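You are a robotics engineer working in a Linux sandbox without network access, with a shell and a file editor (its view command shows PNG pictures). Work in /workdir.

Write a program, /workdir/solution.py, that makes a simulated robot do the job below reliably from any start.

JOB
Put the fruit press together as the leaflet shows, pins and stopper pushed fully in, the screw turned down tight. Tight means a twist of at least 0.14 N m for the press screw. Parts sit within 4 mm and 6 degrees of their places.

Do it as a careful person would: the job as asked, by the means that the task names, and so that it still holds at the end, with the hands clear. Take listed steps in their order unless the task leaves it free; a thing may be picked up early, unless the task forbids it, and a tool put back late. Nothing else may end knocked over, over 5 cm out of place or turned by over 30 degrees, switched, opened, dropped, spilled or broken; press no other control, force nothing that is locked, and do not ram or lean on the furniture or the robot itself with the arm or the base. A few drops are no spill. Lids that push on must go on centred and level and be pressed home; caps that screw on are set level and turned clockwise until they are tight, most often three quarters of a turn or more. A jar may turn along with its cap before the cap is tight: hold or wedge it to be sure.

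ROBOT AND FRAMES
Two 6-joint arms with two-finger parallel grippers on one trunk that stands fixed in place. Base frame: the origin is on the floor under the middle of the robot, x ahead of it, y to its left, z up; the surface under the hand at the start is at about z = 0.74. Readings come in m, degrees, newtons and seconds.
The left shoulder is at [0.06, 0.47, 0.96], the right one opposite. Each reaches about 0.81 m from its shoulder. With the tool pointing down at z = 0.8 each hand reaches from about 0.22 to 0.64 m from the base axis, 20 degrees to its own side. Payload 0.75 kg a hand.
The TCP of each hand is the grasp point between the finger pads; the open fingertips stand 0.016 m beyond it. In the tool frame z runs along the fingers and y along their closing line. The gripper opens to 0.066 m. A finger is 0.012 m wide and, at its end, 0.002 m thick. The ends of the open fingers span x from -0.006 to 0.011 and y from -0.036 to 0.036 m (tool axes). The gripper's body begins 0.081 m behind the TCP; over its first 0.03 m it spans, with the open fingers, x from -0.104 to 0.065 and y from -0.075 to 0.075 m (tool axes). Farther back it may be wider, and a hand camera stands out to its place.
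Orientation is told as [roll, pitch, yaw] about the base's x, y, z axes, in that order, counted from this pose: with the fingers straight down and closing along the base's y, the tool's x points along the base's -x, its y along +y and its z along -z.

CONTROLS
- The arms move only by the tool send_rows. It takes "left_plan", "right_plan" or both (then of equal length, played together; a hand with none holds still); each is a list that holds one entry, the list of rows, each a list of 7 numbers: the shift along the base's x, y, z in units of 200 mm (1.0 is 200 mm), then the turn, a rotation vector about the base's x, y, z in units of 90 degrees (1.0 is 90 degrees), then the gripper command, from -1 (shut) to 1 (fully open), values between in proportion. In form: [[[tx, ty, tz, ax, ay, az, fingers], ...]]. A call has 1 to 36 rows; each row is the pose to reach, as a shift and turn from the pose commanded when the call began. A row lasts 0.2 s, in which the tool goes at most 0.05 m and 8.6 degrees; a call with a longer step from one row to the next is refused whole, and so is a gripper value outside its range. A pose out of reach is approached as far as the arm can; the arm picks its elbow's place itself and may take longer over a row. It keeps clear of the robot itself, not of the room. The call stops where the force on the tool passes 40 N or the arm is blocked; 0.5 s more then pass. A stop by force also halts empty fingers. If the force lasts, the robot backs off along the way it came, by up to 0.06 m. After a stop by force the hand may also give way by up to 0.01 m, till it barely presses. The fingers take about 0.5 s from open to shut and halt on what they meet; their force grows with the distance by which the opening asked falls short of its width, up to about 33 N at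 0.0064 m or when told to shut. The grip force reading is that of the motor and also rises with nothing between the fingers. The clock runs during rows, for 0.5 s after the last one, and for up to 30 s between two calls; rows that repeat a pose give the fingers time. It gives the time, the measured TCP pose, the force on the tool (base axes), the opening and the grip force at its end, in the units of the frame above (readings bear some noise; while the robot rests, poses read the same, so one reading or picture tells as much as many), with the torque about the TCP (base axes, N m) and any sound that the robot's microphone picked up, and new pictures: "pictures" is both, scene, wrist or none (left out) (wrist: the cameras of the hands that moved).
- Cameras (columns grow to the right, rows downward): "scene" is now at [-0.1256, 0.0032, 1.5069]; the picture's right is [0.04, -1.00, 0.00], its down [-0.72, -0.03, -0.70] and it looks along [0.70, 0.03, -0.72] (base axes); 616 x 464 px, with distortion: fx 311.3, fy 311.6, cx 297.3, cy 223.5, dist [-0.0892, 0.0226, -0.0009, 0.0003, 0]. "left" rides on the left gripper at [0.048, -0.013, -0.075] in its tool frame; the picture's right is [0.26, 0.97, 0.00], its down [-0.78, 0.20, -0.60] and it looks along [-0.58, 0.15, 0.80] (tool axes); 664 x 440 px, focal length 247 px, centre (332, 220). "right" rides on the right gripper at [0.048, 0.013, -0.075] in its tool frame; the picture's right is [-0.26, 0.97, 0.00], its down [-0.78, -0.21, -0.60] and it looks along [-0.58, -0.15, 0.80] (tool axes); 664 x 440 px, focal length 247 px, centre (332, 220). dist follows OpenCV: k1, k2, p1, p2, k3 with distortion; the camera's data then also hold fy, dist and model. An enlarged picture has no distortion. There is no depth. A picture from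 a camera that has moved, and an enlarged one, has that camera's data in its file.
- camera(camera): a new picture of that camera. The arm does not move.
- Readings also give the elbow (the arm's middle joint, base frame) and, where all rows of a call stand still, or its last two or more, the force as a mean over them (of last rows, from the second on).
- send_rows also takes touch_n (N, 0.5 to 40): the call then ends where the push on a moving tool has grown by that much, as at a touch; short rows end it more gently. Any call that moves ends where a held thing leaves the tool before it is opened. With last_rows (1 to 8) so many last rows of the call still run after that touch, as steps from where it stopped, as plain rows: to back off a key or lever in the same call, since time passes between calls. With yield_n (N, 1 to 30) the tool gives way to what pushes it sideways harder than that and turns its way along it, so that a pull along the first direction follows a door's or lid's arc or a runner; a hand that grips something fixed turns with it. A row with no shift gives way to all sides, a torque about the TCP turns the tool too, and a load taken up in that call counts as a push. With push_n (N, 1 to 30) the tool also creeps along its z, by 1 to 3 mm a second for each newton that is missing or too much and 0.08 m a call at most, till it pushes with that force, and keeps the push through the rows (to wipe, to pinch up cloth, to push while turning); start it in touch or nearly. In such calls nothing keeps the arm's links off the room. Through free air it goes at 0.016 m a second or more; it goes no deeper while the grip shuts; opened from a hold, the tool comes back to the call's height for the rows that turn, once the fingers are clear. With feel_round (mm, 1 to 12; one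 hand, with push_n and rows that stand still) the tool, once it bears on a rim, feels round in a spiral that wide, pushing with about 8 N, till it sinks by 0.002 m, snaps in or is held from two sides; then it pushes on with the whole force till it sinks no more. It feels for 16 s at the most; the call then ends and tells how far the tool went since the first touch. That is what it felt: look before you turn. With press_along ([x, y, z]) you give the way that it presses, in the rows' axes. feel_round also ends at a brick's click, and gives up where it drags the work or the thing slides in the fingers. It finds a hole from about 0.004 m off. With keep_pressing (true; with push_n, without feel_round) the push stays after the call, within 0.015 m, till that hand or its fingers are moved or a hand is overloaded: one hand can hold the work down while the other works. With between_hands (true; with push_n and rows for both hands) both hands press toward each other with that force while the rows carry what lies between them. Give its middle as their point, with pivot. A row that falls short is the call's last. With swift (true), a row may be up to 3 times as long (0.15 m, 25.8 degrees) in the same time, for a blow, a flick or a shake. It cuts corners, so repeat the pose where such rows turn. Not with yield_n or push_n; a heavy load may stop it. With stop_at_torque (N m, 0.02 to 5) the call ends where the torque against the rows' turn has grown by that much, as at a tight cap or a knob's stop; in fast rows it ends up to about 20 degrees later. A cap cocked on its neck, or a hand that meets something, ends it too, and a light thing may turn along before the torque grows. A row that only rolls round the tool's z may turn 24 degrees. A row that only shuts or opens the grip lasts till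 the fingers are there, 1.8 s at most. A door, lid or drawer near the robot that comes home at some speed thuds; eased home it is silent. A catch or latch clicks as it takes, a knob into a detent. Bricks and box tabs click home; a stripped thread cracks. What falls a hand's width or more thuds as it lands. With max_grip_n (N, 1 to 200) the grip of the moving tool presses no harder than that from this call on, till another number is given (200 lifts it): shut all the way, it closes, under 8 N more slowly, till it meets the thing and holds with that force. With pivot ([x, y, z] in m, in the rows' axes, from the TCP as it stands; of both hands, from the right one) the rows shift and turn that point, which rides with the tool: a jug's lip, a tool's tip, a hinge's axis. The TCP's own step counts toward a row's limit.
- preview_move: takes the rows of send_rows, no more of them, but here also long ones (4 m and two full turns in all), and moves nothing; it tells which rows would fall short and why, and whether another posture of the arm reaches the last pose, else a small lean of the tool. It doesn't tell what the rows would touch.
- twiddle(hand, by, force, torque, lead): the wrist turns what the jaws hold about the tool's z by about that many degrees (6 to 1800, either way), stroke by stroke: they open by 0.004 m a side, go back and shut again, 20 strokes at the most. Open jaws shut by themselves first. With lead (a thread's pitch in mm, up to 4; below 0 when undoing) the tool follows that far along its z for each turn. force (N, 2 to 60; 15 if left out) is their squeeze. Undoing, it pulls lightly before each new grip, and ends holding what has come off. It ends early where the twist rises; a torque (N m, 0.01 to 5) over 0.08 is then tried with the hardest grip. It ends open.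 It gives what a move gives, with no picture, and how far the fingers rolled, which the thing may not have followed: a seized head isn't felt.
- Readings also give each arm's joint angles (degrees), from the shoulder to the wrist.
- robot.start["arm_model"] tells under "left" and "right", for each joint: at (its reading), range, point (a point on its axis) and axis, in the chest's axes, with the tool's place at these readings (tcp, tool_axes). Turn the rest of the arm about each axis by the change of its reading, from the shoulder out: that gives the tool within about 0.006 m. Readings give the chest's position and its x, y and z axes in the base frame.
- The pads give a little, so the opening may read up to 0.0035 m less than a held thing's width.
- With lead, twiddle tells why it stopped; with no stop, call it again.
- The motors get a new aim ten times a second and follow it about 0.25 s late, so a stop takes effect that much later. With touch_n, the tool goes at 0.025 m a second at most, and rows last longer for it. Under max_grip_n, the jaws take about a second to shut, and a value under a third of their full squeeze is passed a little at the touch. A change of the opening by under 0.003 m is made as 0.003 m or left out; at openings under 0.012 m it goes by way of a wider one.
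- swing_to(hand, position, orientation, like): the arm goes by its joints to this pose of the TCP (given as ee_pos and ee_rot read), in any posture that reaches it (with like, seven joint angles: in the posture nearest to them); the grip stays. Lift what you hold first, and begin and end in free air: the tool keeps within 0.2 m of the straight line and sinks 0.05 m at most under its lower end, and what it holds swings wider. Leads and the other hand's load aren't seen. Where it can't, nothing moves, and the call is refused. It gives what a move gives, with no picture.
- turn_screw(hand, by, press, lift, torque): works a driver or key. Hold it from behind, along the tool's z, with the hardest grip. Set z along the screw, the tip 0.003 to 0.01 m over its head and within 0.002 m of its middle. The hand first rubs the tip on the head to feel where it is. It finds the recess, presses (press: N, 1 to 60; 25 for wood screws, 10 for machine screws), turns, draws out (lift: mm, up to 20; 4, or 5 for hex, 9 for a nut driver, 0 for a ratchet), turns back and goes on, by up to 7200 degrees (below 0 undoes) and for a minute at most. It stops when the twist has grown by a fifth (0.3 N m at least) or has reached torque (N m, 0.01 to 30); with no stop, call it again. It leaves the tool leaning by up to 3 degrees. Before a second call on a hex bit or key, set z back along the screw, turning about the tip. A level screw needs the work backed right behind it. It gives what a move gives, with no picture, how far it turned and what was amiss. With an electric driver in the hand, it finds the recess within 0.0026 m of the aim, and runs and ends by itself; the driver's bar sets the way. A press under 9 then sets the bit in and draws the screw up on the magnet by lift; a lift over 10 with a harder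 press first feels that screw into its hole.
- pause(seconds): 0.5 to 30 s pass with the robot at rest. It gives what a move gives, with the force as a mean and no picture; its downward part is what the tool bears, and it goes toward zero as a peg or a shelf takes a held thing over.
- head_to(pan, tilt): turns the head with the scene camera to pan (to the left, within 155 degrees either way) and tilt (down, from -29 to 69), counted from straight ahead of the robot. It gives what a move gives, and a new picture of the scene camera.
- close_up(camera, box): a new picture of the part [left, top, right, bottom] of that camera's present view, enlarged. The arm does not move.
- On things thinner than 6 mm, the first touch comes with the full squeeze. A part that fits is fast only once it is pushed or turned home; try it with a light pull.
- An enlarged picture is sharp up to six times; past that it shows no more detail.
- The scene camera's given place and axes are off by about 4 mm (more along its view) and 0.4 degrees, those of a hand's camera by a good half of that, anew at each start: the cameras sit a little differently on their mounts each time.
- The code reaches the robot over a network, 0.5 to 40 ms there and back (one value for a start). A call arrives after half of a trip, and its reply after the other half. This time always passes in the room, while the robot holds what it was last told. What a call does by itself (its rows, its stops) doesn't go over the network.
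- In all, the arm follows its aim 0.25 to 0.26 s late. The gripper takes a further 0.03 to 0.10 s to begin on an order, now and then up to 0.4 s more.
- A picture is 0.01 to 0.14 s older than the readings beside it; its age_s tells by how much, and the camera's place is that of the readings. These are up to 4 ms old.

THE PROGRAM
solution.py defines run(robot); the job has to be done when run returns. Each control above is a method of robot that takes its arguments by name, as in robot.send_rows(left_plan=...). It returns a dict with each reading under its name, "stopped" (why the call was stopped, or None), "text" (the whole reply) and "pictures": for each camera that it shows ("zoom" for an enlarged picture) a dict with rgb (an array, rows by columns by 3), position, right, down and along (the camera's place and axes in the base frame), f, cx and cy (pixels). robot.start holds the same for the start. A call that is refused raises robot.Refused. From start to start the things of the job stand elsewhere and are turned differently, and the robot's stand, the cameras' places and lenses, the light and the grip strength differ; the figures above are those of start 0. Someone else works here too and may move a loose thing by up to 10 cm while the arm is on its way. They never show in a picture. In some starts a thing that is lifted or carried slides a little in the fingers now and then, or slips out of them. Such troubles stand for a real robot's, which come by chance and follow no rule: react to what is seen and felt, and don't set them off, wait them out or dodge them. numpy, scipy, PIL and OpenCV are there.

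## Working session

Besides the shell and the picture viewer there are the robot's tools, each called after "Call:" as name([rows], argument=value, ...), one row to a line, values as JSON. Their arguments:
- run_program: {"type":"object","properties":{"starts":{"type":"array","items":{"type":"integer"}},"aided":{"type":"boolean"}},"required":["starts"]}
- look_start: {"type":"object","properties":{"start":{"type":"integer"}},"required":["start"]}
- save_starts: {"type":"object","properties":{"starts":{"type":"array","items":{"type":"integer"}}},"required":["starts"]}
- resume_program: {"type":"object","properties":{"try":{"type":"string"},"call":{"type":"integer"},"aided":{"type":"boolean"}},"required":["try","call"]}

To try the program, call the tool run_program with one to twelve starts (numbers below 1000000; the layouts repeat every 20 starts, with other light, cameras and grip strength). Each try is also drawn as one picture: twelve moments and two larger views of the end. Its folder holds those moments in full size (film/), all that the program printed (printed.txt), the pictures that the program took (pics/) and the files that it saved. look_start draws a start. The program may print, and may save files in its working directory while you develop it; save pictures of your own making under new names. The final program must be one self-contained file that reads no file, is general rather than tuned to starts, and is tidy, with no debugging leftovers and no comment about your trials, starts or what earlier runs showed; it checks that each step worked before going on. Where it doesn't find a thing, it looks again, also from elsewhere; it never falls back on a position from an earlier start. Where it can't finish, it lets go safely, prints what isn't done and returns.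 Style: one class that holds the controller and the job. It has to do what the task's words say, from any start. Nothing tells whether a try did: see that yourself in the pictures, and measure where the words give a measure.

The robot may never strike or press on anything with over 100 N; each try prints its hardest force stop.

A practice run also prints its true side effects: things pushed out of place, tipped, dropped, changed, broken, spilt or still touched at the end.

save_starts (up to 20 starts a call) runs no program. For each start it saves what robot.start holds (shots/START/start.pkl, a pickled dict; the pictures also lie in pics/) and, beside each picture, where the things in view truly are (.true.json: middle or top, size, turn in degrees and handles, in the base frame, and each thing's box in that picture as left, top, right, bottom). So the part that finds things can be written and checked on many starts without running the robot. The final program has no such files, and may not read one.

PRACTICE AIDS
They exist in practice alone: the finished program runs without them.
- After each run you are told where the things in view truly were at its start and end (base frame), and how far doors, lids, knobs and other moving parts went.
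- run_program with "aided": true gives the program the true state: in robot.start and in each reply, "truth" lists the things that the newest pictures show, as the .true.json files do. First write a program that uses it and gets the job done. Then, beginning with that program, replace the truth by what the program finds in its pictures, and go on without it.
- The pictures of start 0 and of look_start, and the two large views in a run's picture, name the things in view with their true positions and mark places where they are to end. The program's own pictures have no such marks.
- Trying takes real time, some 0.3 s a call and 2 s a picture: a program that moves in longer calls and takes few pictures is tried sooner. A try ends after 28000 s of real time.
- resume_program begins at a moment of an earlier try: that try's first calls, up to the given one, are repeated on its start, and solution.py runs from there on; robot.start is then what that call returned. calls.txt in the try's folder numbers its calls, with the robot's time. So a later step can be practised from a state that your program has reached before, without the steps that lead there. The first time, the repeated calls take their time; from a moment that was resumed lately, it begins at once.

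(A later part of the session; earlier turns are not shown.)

```bash
cd /workdir && cat src/b_vision.py src/c_search.py
```

```text
class PressBuilder:
    """Sees the parts, moves the arms and builds the press."""

    def __init__(self, robot):
        self.robot = robot
        self.random = np.random.default_rng(1)
        self.pose, self.shape, self.parent = {}, {}, {}
        self.arms, self.done = {}, []
        for hand, side in SIDE.items():
            self.arms[hand] = Record(joints=None, read=None, width=OPEN, aim=None, grip=OPEN, holds=None,
                                     error=np.zeros(30), doubt=np.eye(30), trim=np.zeros(6))
            along, right = unit([-0.5767, 0.1528 * side, 0.8025]), unit([0.256 * side, 0.9667, 0])
            down = unit(np.cross(along, right))
            mount = pose_of([0.0476, -0.0128 * side, -0.0746], np.array([np.cross(down, along), down, along]).T)
            self.add(hand, hand_shape(side), np.eye(4))
            self.add(hand + ' camera', None, mount, hand)
            for finger in (1, -1):
                self.add(f'{hand} finger {finger}', finger_shape(finger), np.eye(4), hand)
            for link in ('upper arm', 'forearm'):
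                self.add(f'{hand} {link}', SHAPES[link], np.eye(4))
        self.note(robot.start)

    # ------------------------------------------------------------ the model of the room

    def add(self, name, form, pose, parent=None):
        self.pose[name], self.parent[name] = pose, parent
        if form is not None:
            self.shape[name] = form

    def family(self, name):
        """A body and all that rides on it."""
        riders = [self.family(child) for child, parent in self.parent.items() if parent == name]
        return sum(riders, [name])

    def put(self, name, pose):
        change = pose @ inverse(self.pose[name])
        for member in self.family(name)[1:]:
            self.pose[member] = change @ self.pose[member]
        self.pose[name] = pose

    def things(self):
        """The bodies that are not part of the robot."""
        return [name for name in self.shape if name.split()[0] not in SIDE]

    def solids(self, names):
        frames = [self.pose[name] @ self.shape[name].frames for name in names]
        sizes = [self.shape[name].sizes for name in names]
        return np.concatenate(frames + [np.zeros((0, 4, 4))]), np.concatenate(sizes + [np.zeros((0, 5))])

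    def outline(self, name, eye):
        """Points on the edges of a body as seen from the eye, and the step along the edge at each."""
        form, pose = self.shape[name], self.pose[name]
        points, steps = [carry(pose, form.points)], [form.steps @ pose[:3, :3].T]
        for own, (radius, low, high) in form.barrels:
            axes = pose @ own
            x, y, _ = carry(inverse(axes), eye[None])[0]
            count = int(np.clip((high - low) / 0.004, 2, 12))
            heights = low + (high - low) * (np.arange(count) + 0.5) / count
            for sign in (1, -1):
                angle = np.arctan2(y, x) + sign * np.arccos(min(1, radius / (np.hypot(x, y) + 1e-9)))
                points.append(carry(axes, np.outer(heights, UP) + radius * np.array([np.cos(angle), np.sin(angle), 0])))
                steps.append(np.tile(axes[:3, 2] * (high - low) / count, (count, 1)))
        return np.concatenate(points), np.concatenate(steps)

    # ------------------------------------------------------------ seeing

    def view_of(self, camera, picture):
        rgb = np.ascontiguousarray(picture['rgb'])
        view = Record(camera=camera, eye=camera + ' camera', f=picture['f'], rgb=rgb, maps={},
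                      centre=np.array([picture['cx'], picture['cy']]), size=np.array(rgb.shape[1::-1]),
                      image=cv2.GaussianBlur(rgb.astype(np.float32), (0, 0), 0.7), colours=colour_masks(rgb))
        view.gates = {colour: cv2.dilate(mask.astype(np.uint8), np.ones((7, 7))) > 0
                      for colour, mask in view.colours.items()}
        return view

    def look(self, camera, points=None, margin=0.012):
        """A picture from a camera, enlarged to the given points as far as that stays sharp."""
        if points is None:
            return self.view_of(camera, self.robot.camera(camera=camera)['pictures'][camera])
        lens = self.robot.start['pictures'][camera]
        size = np.array(lens['rgb'].shape[1::-1])
        local = carry(inverse(self.pose[camera + ' camera']), np.asarray(points))
        depth = np.maximum(local[:, 2:], 0.03)
        slopes = local[:, :2] / depth
        squares = (slopes ** 2).sum(axis=1)[:, None]
        bend = lens['dist'][:2] if lens.get('dist') is not None else (0, 0)
        where = lens['f'] * slopes * (1 + bend[0] * squares + bend[1] * squares ** 2) + (lens['cx'], lens['cy'])
        border = lens['f'] * margin / depth
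        low, high = np.clip([(where - border).min(axis=0), (where + border).max(axis=0)], 0, size)
        half = size * np.clip(((high - low) / size).max(), 1 / 6, 0.99) / 2
        middle = np.clip((low + high) / 2, half, size - half)
        reply = self.robot.close_up(camera=camera, box=np.r_[middle - half, middle + half].tolist())
        return self.view_of(camera, reply['pictures']['zoom'])

    def project(self, view, points):
        """Where points lie in a view, and how far ahead of the camera."""
        eye = self.pose[view.eye]
        local = (points - eye[:3, 3]) @ eye[:3, :3]
        return view.centre + view.f * local[..., :2] / np.maximum(local[..., 2:], 0.005), local[..., 2]

    def finger_mask(self, view):
        """The part of a hand camera's picture that its own fingers cover."""
        mask = np.zeros(view.size[::-1], np.uint8)
        blade = np.array([(8.5, -0.5, 16), (-1.5, -0.5, 16), (9.5, 3.5, 16), (-25, 6, -50), (22, 5, -43),
                          (21, 27, -43), (-25, 27, -50)])
        knuckle = np.array([(x, y, z) for x, z in ((21, -42), (27, -46), (30, -54), (-26, -52), (-26, -81))
                            for y in (5, 41)])
        for finger in (1, -1):
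            for piece in (blade, knuckle):
                corners = carry(self.pose[f'{view.camera} finger {finger}'], piece * (1, finger, 1) * MM)
                hull = cv2.convexHull(self.project(view, corners)[0].astype(np.int32))
                cv2.fillConvexPoly(mask, hull, 1)
        return cv2.dilate(mask, np.ones((7, 7))) > 0

    def samples(self, view, names):
        """The points on the edges of these bodies that a view should show, and how they move in it."""
        eye = self.pose[view.eye]
        outlines = [self.outline(name, eye[:3, 3]) for name in names]
        points, steps = (np.concatenate(column) for column in zip(*outlines))
        owner = np.repeat(np.arange(len(names)), [len(outline[0]) for outline in outlines])
        where, depth = self.project(view, points)
        along = self.project(view, points + steps)[0] - self.project(view, points - steps)[0]
        length = np.linalg.norm(along, axis=1) / 2
        keep = (depth > 0.015) & (length > 0.3) & ((where > 3) & (where < view.size - 4)).all(axis=1)
        if view.camera in SIDE and not names[0].startswith(view.camera):
            keep &= ~pixels(self.finger_mask(view), where)
        screens = [name for name in self.shape if name != 'leaflet' and not name.startswith(view.camera)]
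        keep[keep] = ~hidden(points[keep], eye[:3, 3], *self.solids(screens))
        where, depth = where[keep], depth[keep]
        slopes = (where - view.centre) / view.f
        motion = (eye[:3, :2].T - slopes[..., None] * eye[:3, 2]) * (view.f / depth)[:, None, None]
        return Record(view=view, names=names, points=points[keep], owner=owner[keep], where=where, motion=motion,
                      normals=along[keep, ::-1] * (0.5, -0.5) / length[keep, None],
                      weights=np.minimum(length[keep] / 4, 1),
                      colours=np.array([self.shape[name].colour for name in names])[owner[keep]])

    def sensitivity(self, seen, free):
        """How the samples move in their picture with each of the free twists."""
        columns = []
        for name, twists in free.items():
            family = self.family(name)
            sign = np.isin(seen.names, family)[seen.owner] - float(seen.view.eye in family)
            lever = (seen.points - self.pose[name][:3, 3])[:, None]
            moves = np.concatenate([seen.motion, np.cross(lever, seen.motion)], axis=2)
            columns.append(sign[:, None, None] * moves @ twists)
        return np.concatenate(columns, axis=2)

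    def edge_gaps(self, view, colour, where, normals):
        """How far it is from these pixels to the next edge of like direction."""
        if colour not in view.maps:
            view.maps[colour] = edge_distances(view.rgb, view.gates[colour])
        direction = np.round(np.arctan2(normals[..., 1], normals[..., 0]) * 8 / np.pi).astype(int) % 8
        spot = np.clip(where + 0.5, 0, view.size - 1).astype(int)
        return view.maps[colour][direction, spot[..., 1], spot[..., 0]]

    def nudge(self, free, amounts):
        for name, twists in free.items():
            self.put(name, twisted(self.pose[name], twists @ amounts[:twists.shape[1]]))
            amounts = amounts[twists.shape[1]:]

    def hunt(self, views, free, names):
        """The amounts of the free twists that bring most edges onto edges, searched at random from coarse to fine."""
        groups = []
        for view in views:
            seen = self.samples(view, names)
            moves = self.sensitivity(seen, free)
            useful = seen.weights * (abs(moves).max(axis=(1, 2)) > 0.05)
            chosen = self.random.random(len(useful)) < useful * 260 / max(useful.sum(), 260)
            for colour in set(seen.colours[chosen]):
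                part = chosen & (seen.colours == colour)
                groups.append((view, colour, seen.where[part], seen.normals[part], moves[part].astype(np.float32)))
        size = sum(twists.shape[1] for twists in free.values())
        if not groups:
            return np.zeros(size)
        across = np.concatenate([np.einsum('ni,nik->nk', group[3], group[4]) for group in groups])
        metric = across.T @ across / len(across)
        blur = np.clip(np.sqrt(np.trace(metric)) / 3, 1.5, 9)
        trials = self.random.normal(0, 1.3, (3000, size))
        trials[0] = 0
        for _ in range(6):
            score = -1.5 * (trials ** 2).sum(axis=1)
            for view, colour, where, normals, moves in groups:
                moved = where + (trials.astype(np.float32) @ moves.reshape(-1, size).T).reshape(len(trials), -1, 2)
                score += (1 / (1 + (self.edge_gaps(view, colour, moved, normals) / blur) ** 2)).sum(axis=1)
            best = trials[np.argsort(-score)[:40]]
            noise = np.linalg.cholesky(np.linalg.inv(2 * np.eye(size) + metric / (0.6 * blur) ** 2))
            trials = np.r_[best, np.repeat(best, 20, axis=0) + self.random.normal(size=(800, size)) @ noise.T]
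            blur = max(0.6 * blur, 1.2)
        return best[0]

    def fit(self, views, free, names=None, hunt=True):
        """Move the free bodies, within their spreads, until the edges of the named ones lie on those in the views.

        Returns for each named body how many of its edge points were in view and what share of them was met.
        """
        names = names or self.things()
        amounts = np.zeros(sum(twists.shape[1] for twists in free.values()))
        if hunt:
            amounts = self.hunt(views, free, names)
            self.nudge(free, amounts)
        for radius in (4, 3, 2, 2):
            rows, misses, weights, owners, shown = [], [], [], [], []
            for view in views:
                seen = self.samples(view, names)
                miss, strength = np.zeros((2, len(seen.where)))
                for colour in set(seen.colours):
                    part = seen.colours == colour
                    miss[part], strength[part] = nearest_edges(view.image, view.gates[colour], seen.where[part],
                                                               seen.normals[part], radius)
                rows.append(np.einsum('ni,nik->nk', seen.normals, self.sensitivity(seen, free)))
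                misses.append(miss)
                weights.append(seen.weights * np.minimum(strength / 12, 1))
                owners.append(seen.owner)
                shown.append(seen.weights)
            rows, misses, weights, owners, shown = map(np.concatenate, (rows, misses, weights, owners, shown))
            step = np.zeros_like(amounts)
            for scale in np.geomspace(radius / 2, radius / 5, 6):
                trust = weights / (1 + ((misses - rows @ step) / scale) ** 2)
                normal = rows.T @ (rows * trust[:, None]) + np.eye(len(step))
                step = np.linalg.solve(normal, rows.T @ (trust * misses) - amounts)
            self.nudge(free, step)
            amounts = amounts + step
        met = shown * (weights > 0) * (abs(misses - rows @ step) < 0.8)
        result = Record(amount={}, share={}, doubt={})
        for index, name in enumerate(names):
            result.amount[name] = shown[owners == index].sum()
            result.share[name] = met[owners == index].sum() / (result.amount[name] + 3)
        result.met, result.overall = met.sum(), met.sum() / (shown.sum() + 3)
        covariance = np.linalg.inv(normal)
        for name, twists in free.items():
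            count = twists.shape[1]
            result.doubt[name] = twists @ covariance[:count, :count] @ twists.T
            covariance = covariance[count:, count:]
        return result

    def search(self, name, view, middle, reach, stances, tries=6):
        """Look for a thing that stands in one of these stances somewhere within reach of the middle.

        Returns the best matches, each as its merit and its pose. The model is left as it was.
        """
        known, family = self.pose[name], self.family(name)
        step = np.clip(3 * np.linalg.norm(self.pose[view.eye][:3, 3] - [*middle[:2], TABLE]) / view.f, 0.002, 0.005)
        ticks = [np.arange(-half, half + 1e-6, step) for half in np.broadcast_to(reach, 2)]
        grid = np.stack(np.meshgrid(*ticks, [0]), axis=-1).reshape(-1, 3)
        leads = []
        for stance in stances:
            self.put(name, shifted(stance, [*middle[:2], TABLE]))
            shifts = grid[self.colour_share(view, family, grid, 6) > 0.6]
            colour = self.colour_share(view, family, shifts, 40)
            shifts, colour = shifts[colour > 0.55], colour[colour > 0.55]
            if len(shifts):
                score = colour + 2 * self.edge_share(view, family, shifts)
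                leads += [(score[k], shifted(self.pose[name], shifts[k])) for k in np.argsort(-score)[:300]]
        leads.sort(key=lambda lead: -lead[0])
        tried, found = [], []
        for _, pose in leads:
            if len(tried) < tries and all(gap(pose, other) > (12, 0) or gap(pose, other)[1] > 25 for other in tried):
                tried.append(pose)
                self.put(name, pose)
                result = self.fit([view], {name: spread((3, 3, 0), (0, 0, 6 * (len(stances) > 1)))}, family)
                merit = result.overall * self.colour_share(view, family, np.zeros((1, 3)), 40)[0]
                found.append((merit * min(1, sum(result.amount.values()) / 25), self.pose[name]))
        self.put(name, known)
        return sorted(found, key=lambda match: -match[0])

    def colour_share(self, view, names, shifts, count):
        """For each shift of these bodies, the share of their inner points that has the right colour in the view."""
        shares = []
        for colour in {self.shape[name].colour for name in names} - {'any'}:
            core = np.concatenate([carry(self.pose[name], self.shape[name].core) for name in names
                                   if self.shape[name].colour == colour])
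            core = core[np.unique(np.linspace(0, len(core) - 1, count).astype(int))]
            shares.append(pixels(view.colours[colour], self.project(view, core + shifts[:, None])[0]).mean(axis=1))
        return np.mean(shares, axis=0) if shares else np.ones(len(shifts))

    def edge_share(self, view, names, shifts):
        """For each shift of these bodies, about which share of their edges lies on edges of the view."""
        eye = self.pose[view.eye][:3, 3] - np.median(shifts, axis=0)
        shares = []
        for name in names:
            points, steps = self.outline(name, eye)
            chosen = self.random.permutation(np.flatnonzero(~hidden(points, eye, *self.solids(names))))
            chosen = chosen[:max(20, 90 // len(names))]
            where = self.project(view, points[chosen] + shifts[:, None])[0]
            along = self.project(view, points[chosen] + steps[chosen] + shifts[:, None])[0] - where
            gaps = self.edge_gaps(view, self.shape[name].colour, where, along[..., ::-1] * (1, -1))
            inside = ((where > 0) & (where < view.size)).all(axis=2)
            shares.append(inside / (1 + (gaps / 2.5) ** 2))
        return np.concatenate(shares, axis=1).mean(axis=1)
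```

```bash
cd /workdir && cat src/d_motion.py src/e_survey.py harness.py
```

```text
    # ------------------------------------------------------------ where the hands truly are

    def error_terms(self, hand, joints):
        """The twists that make up the way from the tool's reading to its true pose; the last six are local."""
        arm = links(hand, joints)
        per_joint = jacobian(arm)
        return np.c_[2 * per_joint, 0.6 * per_joint * joint_play(arm)[0], spread(1.2, 0.8, arm.tool[:3, :3]),
                     spread(1.5, 0.4), spread(1.0, 0.2)]

    def note(self, reply):
        """Bring the model of the robot up to these readings."""
        for hand, arm in self.arms.items():
            axes = Rotation.from_euler('xyz', reply[f'{hand}_ee_rot'], degrees=True).as_matrix() @ FINGERS_DOWN
            read = pose_of(reply[f'{hand}_ee_pos'], axes)
            joints = np.delete(reply[f'{hand}_joint angles'], 2) * JOINT_SIGNS[hand]
            per_joint = jacobian(links(hand, joints)) * np.repeat([1 / MM, 300], 3)[:, None]
            miss = twist_between(links(hand, joints).tool, read) * np.repeat([1 / MM, 300], 3)
            joints = joints + np.linalg.solve(per_joint.T @ per_joint + 4 * np.eye(6), per_joint.T @ miss)
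            if arm.joints is not None:
                fade = np.r_[np.ones(24), np.full(6, np.exp(-abs(joints - arm.joints).max() / 20))]
                arm.error, arm.doubt = fade * arm.error, np.outer(fade, fade) * arm.doubt + np.diag(1 - fade ** 2)
            arm.read, arm.joints, arm.width = read, joints, reply[f'{hand}_gripper_width']
            arm.force = np.array(reply[f'{hand}_ft_force'])
            self.put(hand, twisted(read, self.error_terms(hand, joints) @ arm.error))
            frames = links(hand, joints)
            self.pose[f'{hand} upper arm'], self.pose[f'{hand} forearm'] = frames.upper, frames.fore
            for finger in (1, -1):
                self.pose[f'{hand} finger {finger}'] = self.pose[hand] @ at(y=finger * arm.width / 2 / MM)
        return reply

    def hand_spread(self, hand):
        """The twists by which the hand's true pose is uncertain."""
        arm = self.arms[hand]
        terms, floor = self.error_terms(hand, arm.joints), spread(1.2, 0.3)
        return np.linalg.cholesky(1.5 * terms @ arm.doubt @ terms.T + floor @ floor.T)

    def learn(self, hand, result):
        """Take the pose that a fit has found for the hand into the model of its error."""
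        arm = self.arms[hand]
        terms = self.error_terms(hand, arm.joints)
        arm.doubt[24:, 24:] += 0.5 * np.eye(6)
        gain = arm.doubt @ terms.T @ np.linalg.inv(terms @ arm.doubt @ terms.T + result.doubt[hand])
        arm.error = arm.error + gain @ (twist_between(arm.read, self.pose[hand]) - terms @ arm.error)
        arm.doubt = arm.doubt - gain @ terms @ arm.doubt
        left = twist_between(arm.read, self.pose[hand]) - terms @ arm.error
        arm.error[24:] += np.linalg.solve(terms[:, 24:], left)

    def joints_for(self, hand, pose, near=None):
        """The joint readings at which the tool truly has this pose; None if it is out of reach."""
        joints = solve_arm(hand, pose, near)
        if joints is None:
            joints = solve_arm(hand, shifted(pose, 0.015 * unit(SHOULDER[hand] - pose[:3, 3])), near)
        for _ in range(2):
            if joints is not None:
                error = self.error_terms(hand, joints) @ self.arms[hand].error
                joints = solve_arm(hand, twisted(pose, -error), joints)
        return joints

    # ------------------------------------------------------------ keeping clear

    def obstacles(self, hand, ignore=()):
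        own = self.family(hand) + [f'{hand} upper arm', f'{hand} forearm', *ignore]
        return self.solids([name for name in self.shape if name not in own])

    def hull(self, hand, width, loaded=False):
        """Points on the hand at this opening, and on its load, in the tool frame."""
        points = [self.shape[hand].skin]
        points += [self.shape[f'{hand} finger {finger}'].skin + (0, finger * width / 2, 0) for finger in (1, -1)]
        if loaded and self.arms[hand].holds:
            points += [carry(inverse(self.pose[hand]) @ self.pose[name], self.shape[name].skin)
                       for name in self.family(self.arms[hand].holds)]
        return np.concatenate(points)

    def room(self, points, obstacles, enough=0.03):
        """The least distance of these points from the obstacles and the table."""
        frames, sizes = obstacles
        extent = np.einsum('mij,mj->mi', abs(frames[:, :3, :3]), sizes[:, :3]) + enough
        low, high = frames[:, :3, 3] - extent, frames[:, :3, 3] + extent
        near = ((low < points.max(axis=0)) & (high > points.min(axis=0))).all(axis=1)
        least = min(enough, points[:, 2].min() - TABLE)
        close = ((points[:, None] > low[near]) & (points[:, None] < high[near])).all(axis=2)
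        if close.any():
            near[near] = close.any(axis=0)
            least = min(least, distances(points[close.any(axis=1)], frames[near], sizes[near]).min())
        return least

    def arm_room(self, hand, joints, hull, obstacles):
        arm = links(hand, joints)
        tool = twisted(arm.tool, self.error_terms(hand, joints) @ self.arms[hand].error)
        forearm = np.linspace(arm.pivots[2], arm.pivots[3], 12)
        return min(self.room(carry(tool, hull), obstacles), self.room(forearm, obstacles, 0.07) - 0.04)

    def route(self, hand, goal):
        """Joint angles along a free way from where the arm is to the goal."""
        arm, obstacles = self.arms[hand], self.obstacles(hand)
        hull = self.hull(hand, arm.width, loaded=True)
        ends = [(links(hand, joints).tool, self.arm_room(hand, joints, hull, obstacles))
                for joints in (arm.joints, goal)]

        def is_free(start, end):
            for joints in np.linspace(start, end, int(abs((end - start) * (2, 2, 1.5, 1, 1, 0.6)).max() / 3) + 2):
                tool = links(hand, joints).tool
                needed = min([0.024] + [room - 0.002 + 0.2 * gap(pose, tool)[0] * MM for pose, room in ends])
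                if self.arm_room(hand, joints, hull, obstacles) < needed:
                    return False
            return True

        def raised(joints, height):
            tool = links(hand, joints).tool
            for back in (0, 0.03, 0.06, 0.1):
                higher = solve_arm(hand, shifted(tool, height * UP + back * unit(SHOULDER[hand] - tool[:3, 3])), joints)
                if higher is not None and abs(higher - joints).max() < 60:
                    return higher
            return joints + (0, -100 * height, 0, 0, 0, 0)

        if is_free(arm.joints, goal):
            return [goal]
        for height in (0.04, 0.08, 0.13, 0.2, 0.28):
            first, last = raised(arm.joints, height), raised(goal, height)
            for way in ([first, goal], [last, goal], [first, last, goal]):
                if all(is_free(start, end) for start, end in zip([arm.joints] + way, way)):
                    return way
        for _ in range(150):
            way = [joints + self.random.normal(0, 1, 6) * (12, 12, 14, 10, 15, 10) + (0, -14, 4, 0, 0, 0)
                   for joints in (arm.joints, goal)] + [goal]
            if all(25 < joints[2] < 140 and abs(joints[3:]).max() < 170 and joints[4] < 120 for joints in way[:2]):
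                if all(is_free(start, end) for start, end in zip([arm.joints] + way, way)):
                    return way
        raise RuntimeError(f'the {hand} arm has no free way')

    # ------------------------------------------------------------ moving

    def send(self, hand, aims, **options):
        """Give the motors these joint angles, one a row. Tells whether all rows ran."""
        arm = self.arms[hand]
        poses = []
        for joints in aims:
            pose = links(hand, joints).tool
            start = poses[-1] if poses else arm.aim
            count = int(max(np.divide(gap(start, pose), (140, 24)))) + 1
            poses += [twisted(start, twist_between(start, pose) * (k + 1) / count) for k in range(count)]
        while poses:
            count = next((k for k, pose in enumerate(poses[:36]) if gap(arm.aim, pose)[1] > 160), 36)
            batch, poses = poses[:count], poses[count:]
            rows = [[*(twist_between(arm.aim, pose) / np.repeat([0.2, np.pi / 2], 3)).tolist(), 2 * arm.grip / OPEN - 1]
                    for pose in batch]
            reply = self.note(self.robot.send_rows(**{f'{hand}_plan': [rows]}, swift=True, **options))
            arm.aim = arm.read if reply['stopped'] else batch[-1]
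            if reply['stopped']:
                return False
        return True

    def follow(self, hand, path, rest=2):
        """Lead the joints along a path, leaning the aims against sag and friction, and then let them rest."""
        arm = self.arms[hand]
        aims = []
        for before, joints in zip([arm.joints] + path, path):
            sag, friction = joint_play(links(hand, joints))
            aims.append(joints - sag + friction * np.clip((joints - before) / 0.03, -1, 1))
        return self.send(hand, aims + aims[-1:] * rest + [joints - sag])

    def travel(self, hand, pose):
        """Go to a pose by a free way."""
        goal = self.joints_for(hand, pose)
        if goal is None:
            raise RuntimeError(f'the {hand} hand cannot reach its goal')
        path, start = [], self.arms[hand].joints
        for joints in self.route(hand, goal):
            count = int(abs((joints - start) / (4, 4, 5, 9, 8, 13)).max()) + 3
            share = (1 - np.cos(np.linspace(0, np.pi, count + 1)[1:])) / 4 + np.linspace(0, 0.5, count + 1)[1:]
            path += list(start + share[:, None] * (joints - start))
            start = joints
        if not self.follow(hand, path):
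            raise RuntimeError(f'the {hand} arm was stopped on its way')

    def line(self, hand, pose, pace=0.008):
        """Joint angles along the straight line from the hand to a pose."""
        start, path = self.pose[hand], [self.arms[hand].joints]
        count = int(max(np.divide(gap(start, pose), (pace / MM, 4)))) + 1
        for k in range(count):
            path.append(self.joints_for(hand, twisted(start, twist_between(start, pose) * (k + 1) / count), path[-1]))
            if path[-1] is None:
                raise RuntimeError(f'the {hand} hand cannot reach its goal')
        return path[1:]

    def glide(self, hand, pose, pace=0.008):
        return self.follow(hand, self.line(hand, pose, pace))

    def set_fingers(self, hand, width, rows=3):
        arm = self.arms[hand]
        arm.grip = float(np.clip(width, 0, OPEN))
        self.note(self.robot.send_rows(**{f'{hand}_plan': [[[0] * 6 + [2 * arm.grip / OPEN - 1]] * rows]}))

    def park_pose(self, hand):
        return pose_of([0.24, 0.56 * SIDE[hand], 1.12], FINGERS_DOWN)

    def park(self, hand):
        if gap(self.pose[hand], self.park_pose(hand))[0] > 40:
            self.travel(hand, self.park_pose(hand))

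    def wake(self, hand):
        """Take the arm out of the scene camera's way, from a known aim."""
        pose = self.park_pose(hand)
        angles = Rotation.from_matrix(pose[:3, :3] @ FINGERS_DOWN).as_euler('xyz', degrees=True)
        rise = max(0.0, 1.13 - self.arms[hand].read[2, 3])
        self.note(self.robot.send_rows(**{f'{hand}_plan': [[[0, 0, rise / 0.2 * k / 6, 0, 0, 0, 1] for k in range(1, 7)]]}))
        self.note(self.robot.swing_to(hand=hand, position=pose[:3, 3].tolist(), orientation=angles.tolist(),
                                      like=np.insert(solve_arm(hand, pose) * JOINT_SIGNS[hand], 2, 0).tolist()))
        self.arms[hand].aim = pose

    # ------------------------------------------------------------ finding things

    def bounds(self, *names):
        return np.concatenate([carry(self.pose[name], self.shape[name].skin) for name in names])

    def aim_head(self, pan, tilt):
        picture = self.note(self.robot.head_to(pan=pan, tilt=tilt))['pictures']['scene']
        left, _, right = np.linalg.svd(np.array([picture['right'], picture['down'], picture['along']]).T)
        self.add('scene camera', None, pose_of(picture['position'], left @ right))

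    def survey(self):
        """Find all things on the table with the scene camera."""
        self.aim_head(2, 42)
        for name in ('base', 'rack', 'stand', 'block', 'cradle', 'plunger', 'cap', 'wide hoop', 'narrow hoop'):
            self.add(name, SHAPES[name], at())
        riders = [(f'stave {k}', 'stave', 'rack', pocket) for k, pocket in enumerate(POCKETS)]
        riders += [('yoke', 'yoke', 'stand', at(z=4)), ('screw', 'screw', 'block', at(z=4))]
        riders += [(name, name.split()[0], 'cradle', seat) for name, seat in zip(('pin 0', 'pin 1', 'stopper'), PIN_SEATS)]
        for name, kind, holder, seat in riders:
            self.add(name, SHAPES[kind], seat, holder)
        bands = [np.array([0.52, y, TABLE]) for y in (-0.34, 0.03, 0.4)]
        corners = np.array([(x, y, z) for x, z in ((-0.27, 0), (0.2, 0.16)) for y in (-0.26, 0.26)])
        views = [self.look('scene', middle + corners) for middle in bands]
        facing = [at(yaw=yaw) for yaw in range(-40, 41, 10)]
        for name in [name for name in self.things() if self.parent[name] is None]:
            stances = facing if len(self.family(name)) > 1 or name == 'base' else [at()]
            matches = sum((self.search(name, view, middle, (0.22, 0.19), stances, 4)
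                           for view, middle in zip(views, bands)), [])
            matches.sort(key=lambda match: -match[0])
            self.put(name, matches[0][1])
        roots = [name for name in self.things() if self.parent[name] is None]
        views = [self.look('scene', self.bounds(*self.family(name))) for name in roots]
        free = {name: spread((3, 3, 0), (0, 0, 2)) for name in roots}
        result = self.fit(views, {'scene camera': spread(4, 0.4), **free}, hunt=False)
        result = self.fit(views, {'scene camera': spread(4, 0.4), **free}, hunt=False)
        self.add('leaflet', SHAPES['leaflet'], self.pose['rack'])

    def calibrate(self, hand):
        """Find how the hand's camera sits from its fingers, and the arm's error from views of the base."""
        camera, fingers = f'{hand} camera', [f'{hand} finger {finger}' for finger in (1, -1)]
        base = self.pose['base'][:3, 3]
        heading = bearing(base - SHOULDER[hand])
        for k, (swing, tilt, roll) in enumerate(((0, 45, 0), (35, 50, 0), (-30, 30, 180), (10, 60, 0))):
            axes = tool_axes(heading + SIDE[hand] * swing, tilt, roll)
            place = base + 0.3 * UP - (0.1, 0.1, 0.16, 0.1)[k] * unit([*(base - SHOULDER[hand])[:2], 0])
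            self.travel(hand, pose_of(place, axes))
            if k < 3:
                self.set_fingers(hand, (OPEN, 0.036, OPEN)[k])
            view = self.look(hand)
            mount = spread((1.5, 1.5, 3) if k == 0 else (0.7, 0.7, 1.5), 0.1, self.pose[camera][:3, :3])
            if k < 3:
                r = self.fit([view], {camera: mount}, fingers)
            self.fit([view], {hand: self.hand_spread(hand)})
            result = self.fit([view], {hand: self.hand_spread(hand)})
            if result.overall > 0.55:
                self.learn(hand, result)

"""practice harness: logs calls, draws fits, saves state"""
import sys,os,pickle,time,traceback
sys.path.insert(0,'/workdir')
import press
from press import *
from dv import overlay
from PIL import Image
np.set_printoptions(precision=2,suppress=True,linewidth=200)
S6=np.array([1e3]*3+[57.3]*3)
class Rob:
    def __init__(s,r,n=0): s.r=r; s.n=n; s.start=r.start; s.Refused=r.Refused; s.last=r.start; s.truth={}; s.log=[]
    def __getattr__(s,k):
        f=getattr(s.r,k)
        def g(**kw):
            r=f(**kw); s.n+=1
            if 'left_ee_pos' in r:
                s.last=r
                if r['stopped']: print('#',s.n,'STOP',r['stopped'])
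                for l in r['text'].split('\n'):
                    if any(w in l for w in('sound','heard','click','thud','crack','short','slip')): print('#',s.n,l[:150])
            if 'truth' in r: s.truth=r['truth']
            s.log.append((s.n,k,r.get('text')))
            return r
        return g
class Dev(PressBuilder):
    draw=True
    def fit(s,views,free,names=None,hunt=True):
        import inspect
        top=inspect.stack()[1].function not in('search',)
        if top and s.draw: pre=pickle.dumps((s.pose,s.parent,free,names,hunt,[(v.camera,v.f,v.centre,v.n) for v in views]))
        r=PressBuilder.fit(s,views,free,names,hunt)
        if top and s.draw:
            os.makedirs('fits',exist_ok=True); s.k=getattr(s,'k',0)+1
            open(f'fits/{views[-1].n:04d}_{s.k}.pkl','wb').write(pre)
            for v in views: Image.fromarray(overlay(s,v,names)).save(f'fits/{v.n:04d}.jpg',quality=88)
        return r
    def view_of(s,c,p):
        v=PressBuilder.view_of(s,c,p); v.n=s.robot.n; return v
    def mark(s,tag):
        d={k:v for k,v in s.__dict__.items() if k!='robot'}
        pickle.dump((d,s.robot.n,s.robot.start),open(f'state_{s.robot.n}.pkl','wb')); print('== MARK',tag,s.robot.n,'t',s.robot.last['time_s'])
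def fresh(robot): return Dev(Rob(robot))
def resume(robot,run,n):
    import glob
    d,n,start=pickle.load(open(glob.glob(f'/workdir/runs/{run:03d}_*/state_{n}.pkl')[0] if isinstance(run,int) else f'/workdir/runs/{run}/state_{n}.pkl','rb'))
    b=Dev.__new__(Dev); b.__dict__.update(d); b.robot=Rob(robot,n); b.robot.start=start
    for name in b.things():
        kind=name if name in SHAPES else name.split()[0]
        b.shape[name]=SHAPES[kind]
    return b
def finish(b): pickle.dump(b.robot.log,open('log.pkl','wb'))
```

View /workdir/start0/pics/000_scene.png

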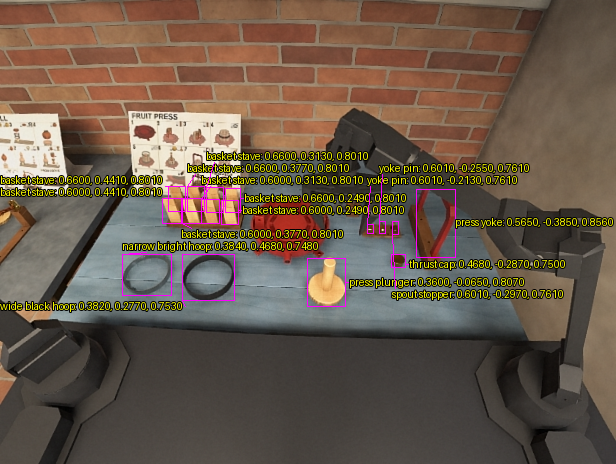

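```bash
cd /workdir && cat dv.py fs.py solution.py; ls runs/008_start0 runs/008_start0/pics runs/008_start0/fits | head -120; ls tmp pics
```

```text
"""offline helpers"""
import pickle, glob, json, time
from press import *
from PIL import Image
np.set_printoptions(precision=2,suppress=True,linewidth=200)
def overlay(b,view,names=None,sc=1):
    im=cv2.resize((255*(view.rgb/255.)**.75).astype(np.uint8),None,fx=sc,fy=sc,interpolation=cv2.INTER_CUBIC)
    s=b.samples(view,names or b.things())
    for u in s.where: cv2.circle(im,tuple((((u+.5)*sc-.5)*16).astype(int)),13,(0,255,0),-1,cv2.LINE_AA,4)
    return im
def sheet(ims,cols=2,out='/workdir/tmp/m.png',sc=1):
    ims=[cv2.resize(i,None,fx=sc,fy=sc,interpolation=cv2.INTER_AREA) for i in ims]
    w=max(i.shape[1] for i in ims);h=max(i.shape[0] for i in ims); o=np.zeros((h*((len(ims)+cols-1)//cols),w*cols,3),np.uint8)
    for j,i in enumerate(ims): o[(j//cols)*h:(j//cols)*h+i.shape[0],(j%cols)*w:(j%cols)*w+i.shape[1]]=i
    Image.fromarray(o).save(out)
def true_world(b,layout):
    Z=740
    b.add('base',SHAPES['base'],at(585,50,Z)); b.add('rack',SHAPES['rack'],at(630,345,Z))
    for k,p in enumerate(POCKETS): b.add(f'stave {k}',SHAPES['stave'],b.pose['rack']@p)
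    b.add('stand',SHAPES['stand'],at(565,-385,Z)); b.add('yoke',SHAPES['yoke'],at(565,-385,Z+4))
    b.add('block',SHAPES['block'],at(685.3,-165,Z)); b.add('screw',SHAPES['screw'],at(685.3,-165,Z+4))
    b.add('cradle',SHAPES['cradle'],at(591.7,-255,Z)); b.add('leaflet',SHAPES['leaflet'],b.pose['rack'])
    for n,s,p in zip(('pin 0','pin 1','stopper'),('pin','pin','stopper'),PIN_SEATS): b.add(n,SHAPES[s],b.pose['cradle']@p)
    for f in glob.glob(f'/workdir/shots/{layout%20}/pics/*.true.json'):
      for t in json.load(open(f))['things']:
        n={'wide black hoop':'wide hoop','narrow bright hoop':'narrow hoop','press plunger':'plunger','thrust cap':'cap'}.get(t['name'])
        if n: b.add(n,SHAPES[n],at(1000*t['centre'][0],1000*t['centre'][1],Z))
import sys,glob
from dv import *
from PIL import ImageDraw
run=sorted(glob.glob(f'/workdir/runs/{sys.argv[1]}*'))[0]; ims=[]
for n in sys.argv[4:]:
    f=glob.glob(f'{run}/pics/{int(n[1:]):03d}_*.png')[0] if n[0]=='r' else f'{run}/fits/{int(n):04d}.jpg'
    i=Image.open(f).convert('RGB'); ImageDraw.Draw(i).text((3,3),n,fill=(255,255,0),font_size=20); ims.append(np.array(i))
sheet(ims,int(sys.argv[2]),sc=float(sys.argv[3]))
import sys; sys.path.insert(0,'/workdir')
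from harness import *
def run(robot):
    b=resume(robot,8,41)
    h='left'; a=b.arms[h]; rng=np.random.default_rng(0)
    sock=(b.pose['base']@at(0,98,66))[:3,3]
    P=pose_of(sock,tool_axes(0,25)); b.travel(h,shifted(P,[-.02,0,.07])); out=[]
    q=a.joints.copy(); sag,fr=joint_play(links(h,q)); c=q-sag
    def go(aims,swift):
        rows=[[*(twist_between(a.aim,links(h,x).tool)/np.repeat([.2,np.pi/2],3)).tolist(),1] for x in aims]
        b.note(b.robot.send_rows(left_plan=[rows],swift=swift)); a.aim=links(h,aims[-1]).tool
    def rec(t): out.append((t,a.joints-q))
    E=np.eye(6)
    def series(tag,step,n,rows):
        nonlocal c
        r=[]
        for i in range(n):
            c0=c; c=c+step; go([c0+step*min(1,(k+1)/rows[0]) for k in range(rows[0]+rows[1])],False); r.append(a.joints-c-sag)
        out.append((tag,np.array(r)))
    d=np.array([1,0,1,0,0,0.])
    series('pre',d*.8,1,(2,1))
    series('tiny',d*.02,14,(1,1)); series('small',d*.08,14,(1,1)); series('mid',d*.4,12,(1,1))
    series('mid back',-d*.4,12,(1,1)); series('mid back 8 rows',-d*.4,12,(8,1)); series('hold 8',d*.4,12,(1,8)); series('big',-d*1.5,4,(2,1)); series('big',d*1.5,6,(2,1))
    pickle.dump(out,open('prec.pkl','wb')); finish(b)
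runs/008_start0:
calls.txt
film
film.png
fits
log.pkl
pics
prec.pkl
printed.txt
solution.py
state_41.pkl

runs/008_start0/fits:
0009.jpg
0010.jpg
0011.jpg
0012.jpg
0013.jpg
0014.jpg
0015.jpg
0016.jpg
0017.jpg
0017_1.pkl
0017_2.pkl
0020.jpg
0020_3.pkl
0020_4.pkl
0020_5.pkl
0023.jpg
0023_6.pkl
0023_7.pkl
0023_8.pkl
0026.jpg
0026_10.pkl
0026_11.pkl
0026_9.pkl
0028.jpg
0028_12.pkl
0028_13.pkl
0032.jpg
0032_14.pkl
0032_15.pkl
0032_16.pkl
0035.jpg
0035_17.pkl
0035_18.pkl
0035_19.pkl
0038.jpg
0038_20.pkl
0038_21.pkl
0038_22.pkl
0040.jpg
0040_23.pkl
0040_24.pkl
0043.jpg
0043_25.pkl
0046.jpg
0046_26.pkl
0050.jpg
0050_27.pkl
0054.jpg
0054_28.pkl
0058.jpg
0058_29.pkl
0062.jpg
0062_30.pkl
0066.jpg
0066_31.pkl
0070.jpg
0070_32.pkl
0074.jpg
0074_33.pkl
0078.jpg
0078_34.pkl
0082.jpg
0082_35.pkl
0086.jpg
0086_36.pkl
0090.jpg
0090_37.pkl
0094.jpg
0094_38.pkl
0098.jpg
0098_39.pkl
0102.jpg
0102_40.pkl
0106.jpg
0106_41.pkl
0110.jpg
0110_42.pkl
0114.jpg
0114_43.pkl
0118.jpg
0118_44.pkl
0122.jpg
0122_45.pkl
0126.jpg
0126_46.pkl
0130.jpg
0130_47.pkl
0134.jpg
0134_48.pkl
0138.jpg
0138_49.pkl
0142.jpg
0142_50.pkl
0149.jpg
0149_51.pkl
0156.jpg
0156_52.pkl
0163.jpg
0163_53.pkl

runs/008_start0/pics:
000_left.json
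000_left.png
000_right.json
000_right.png
000_scene.json
000_scene.png
pics:

tmp:
all.png
base0.pkl
base1.pkl
fv.pkl
herr.pkl
leaf.png
m.png
m1.png
m2.png
o.txt
w0.pkl
w1.pkl
w2.pkl
```

View /workdir/tmp/leaf.png

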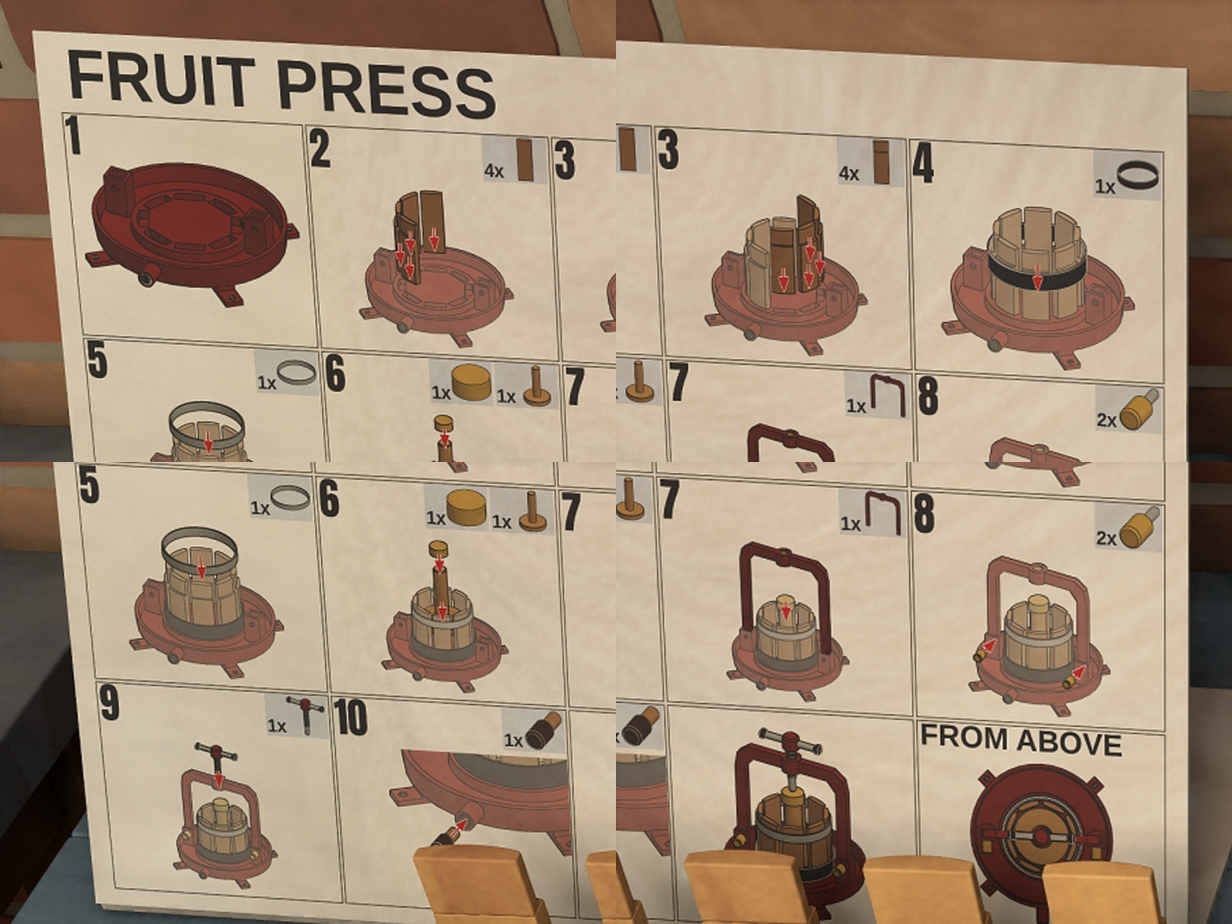

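```bash
cd /workdir && python fs.py 008 3 0.8 9 10 11 12 13 14 20 23 40
```

```text
(no output)
```

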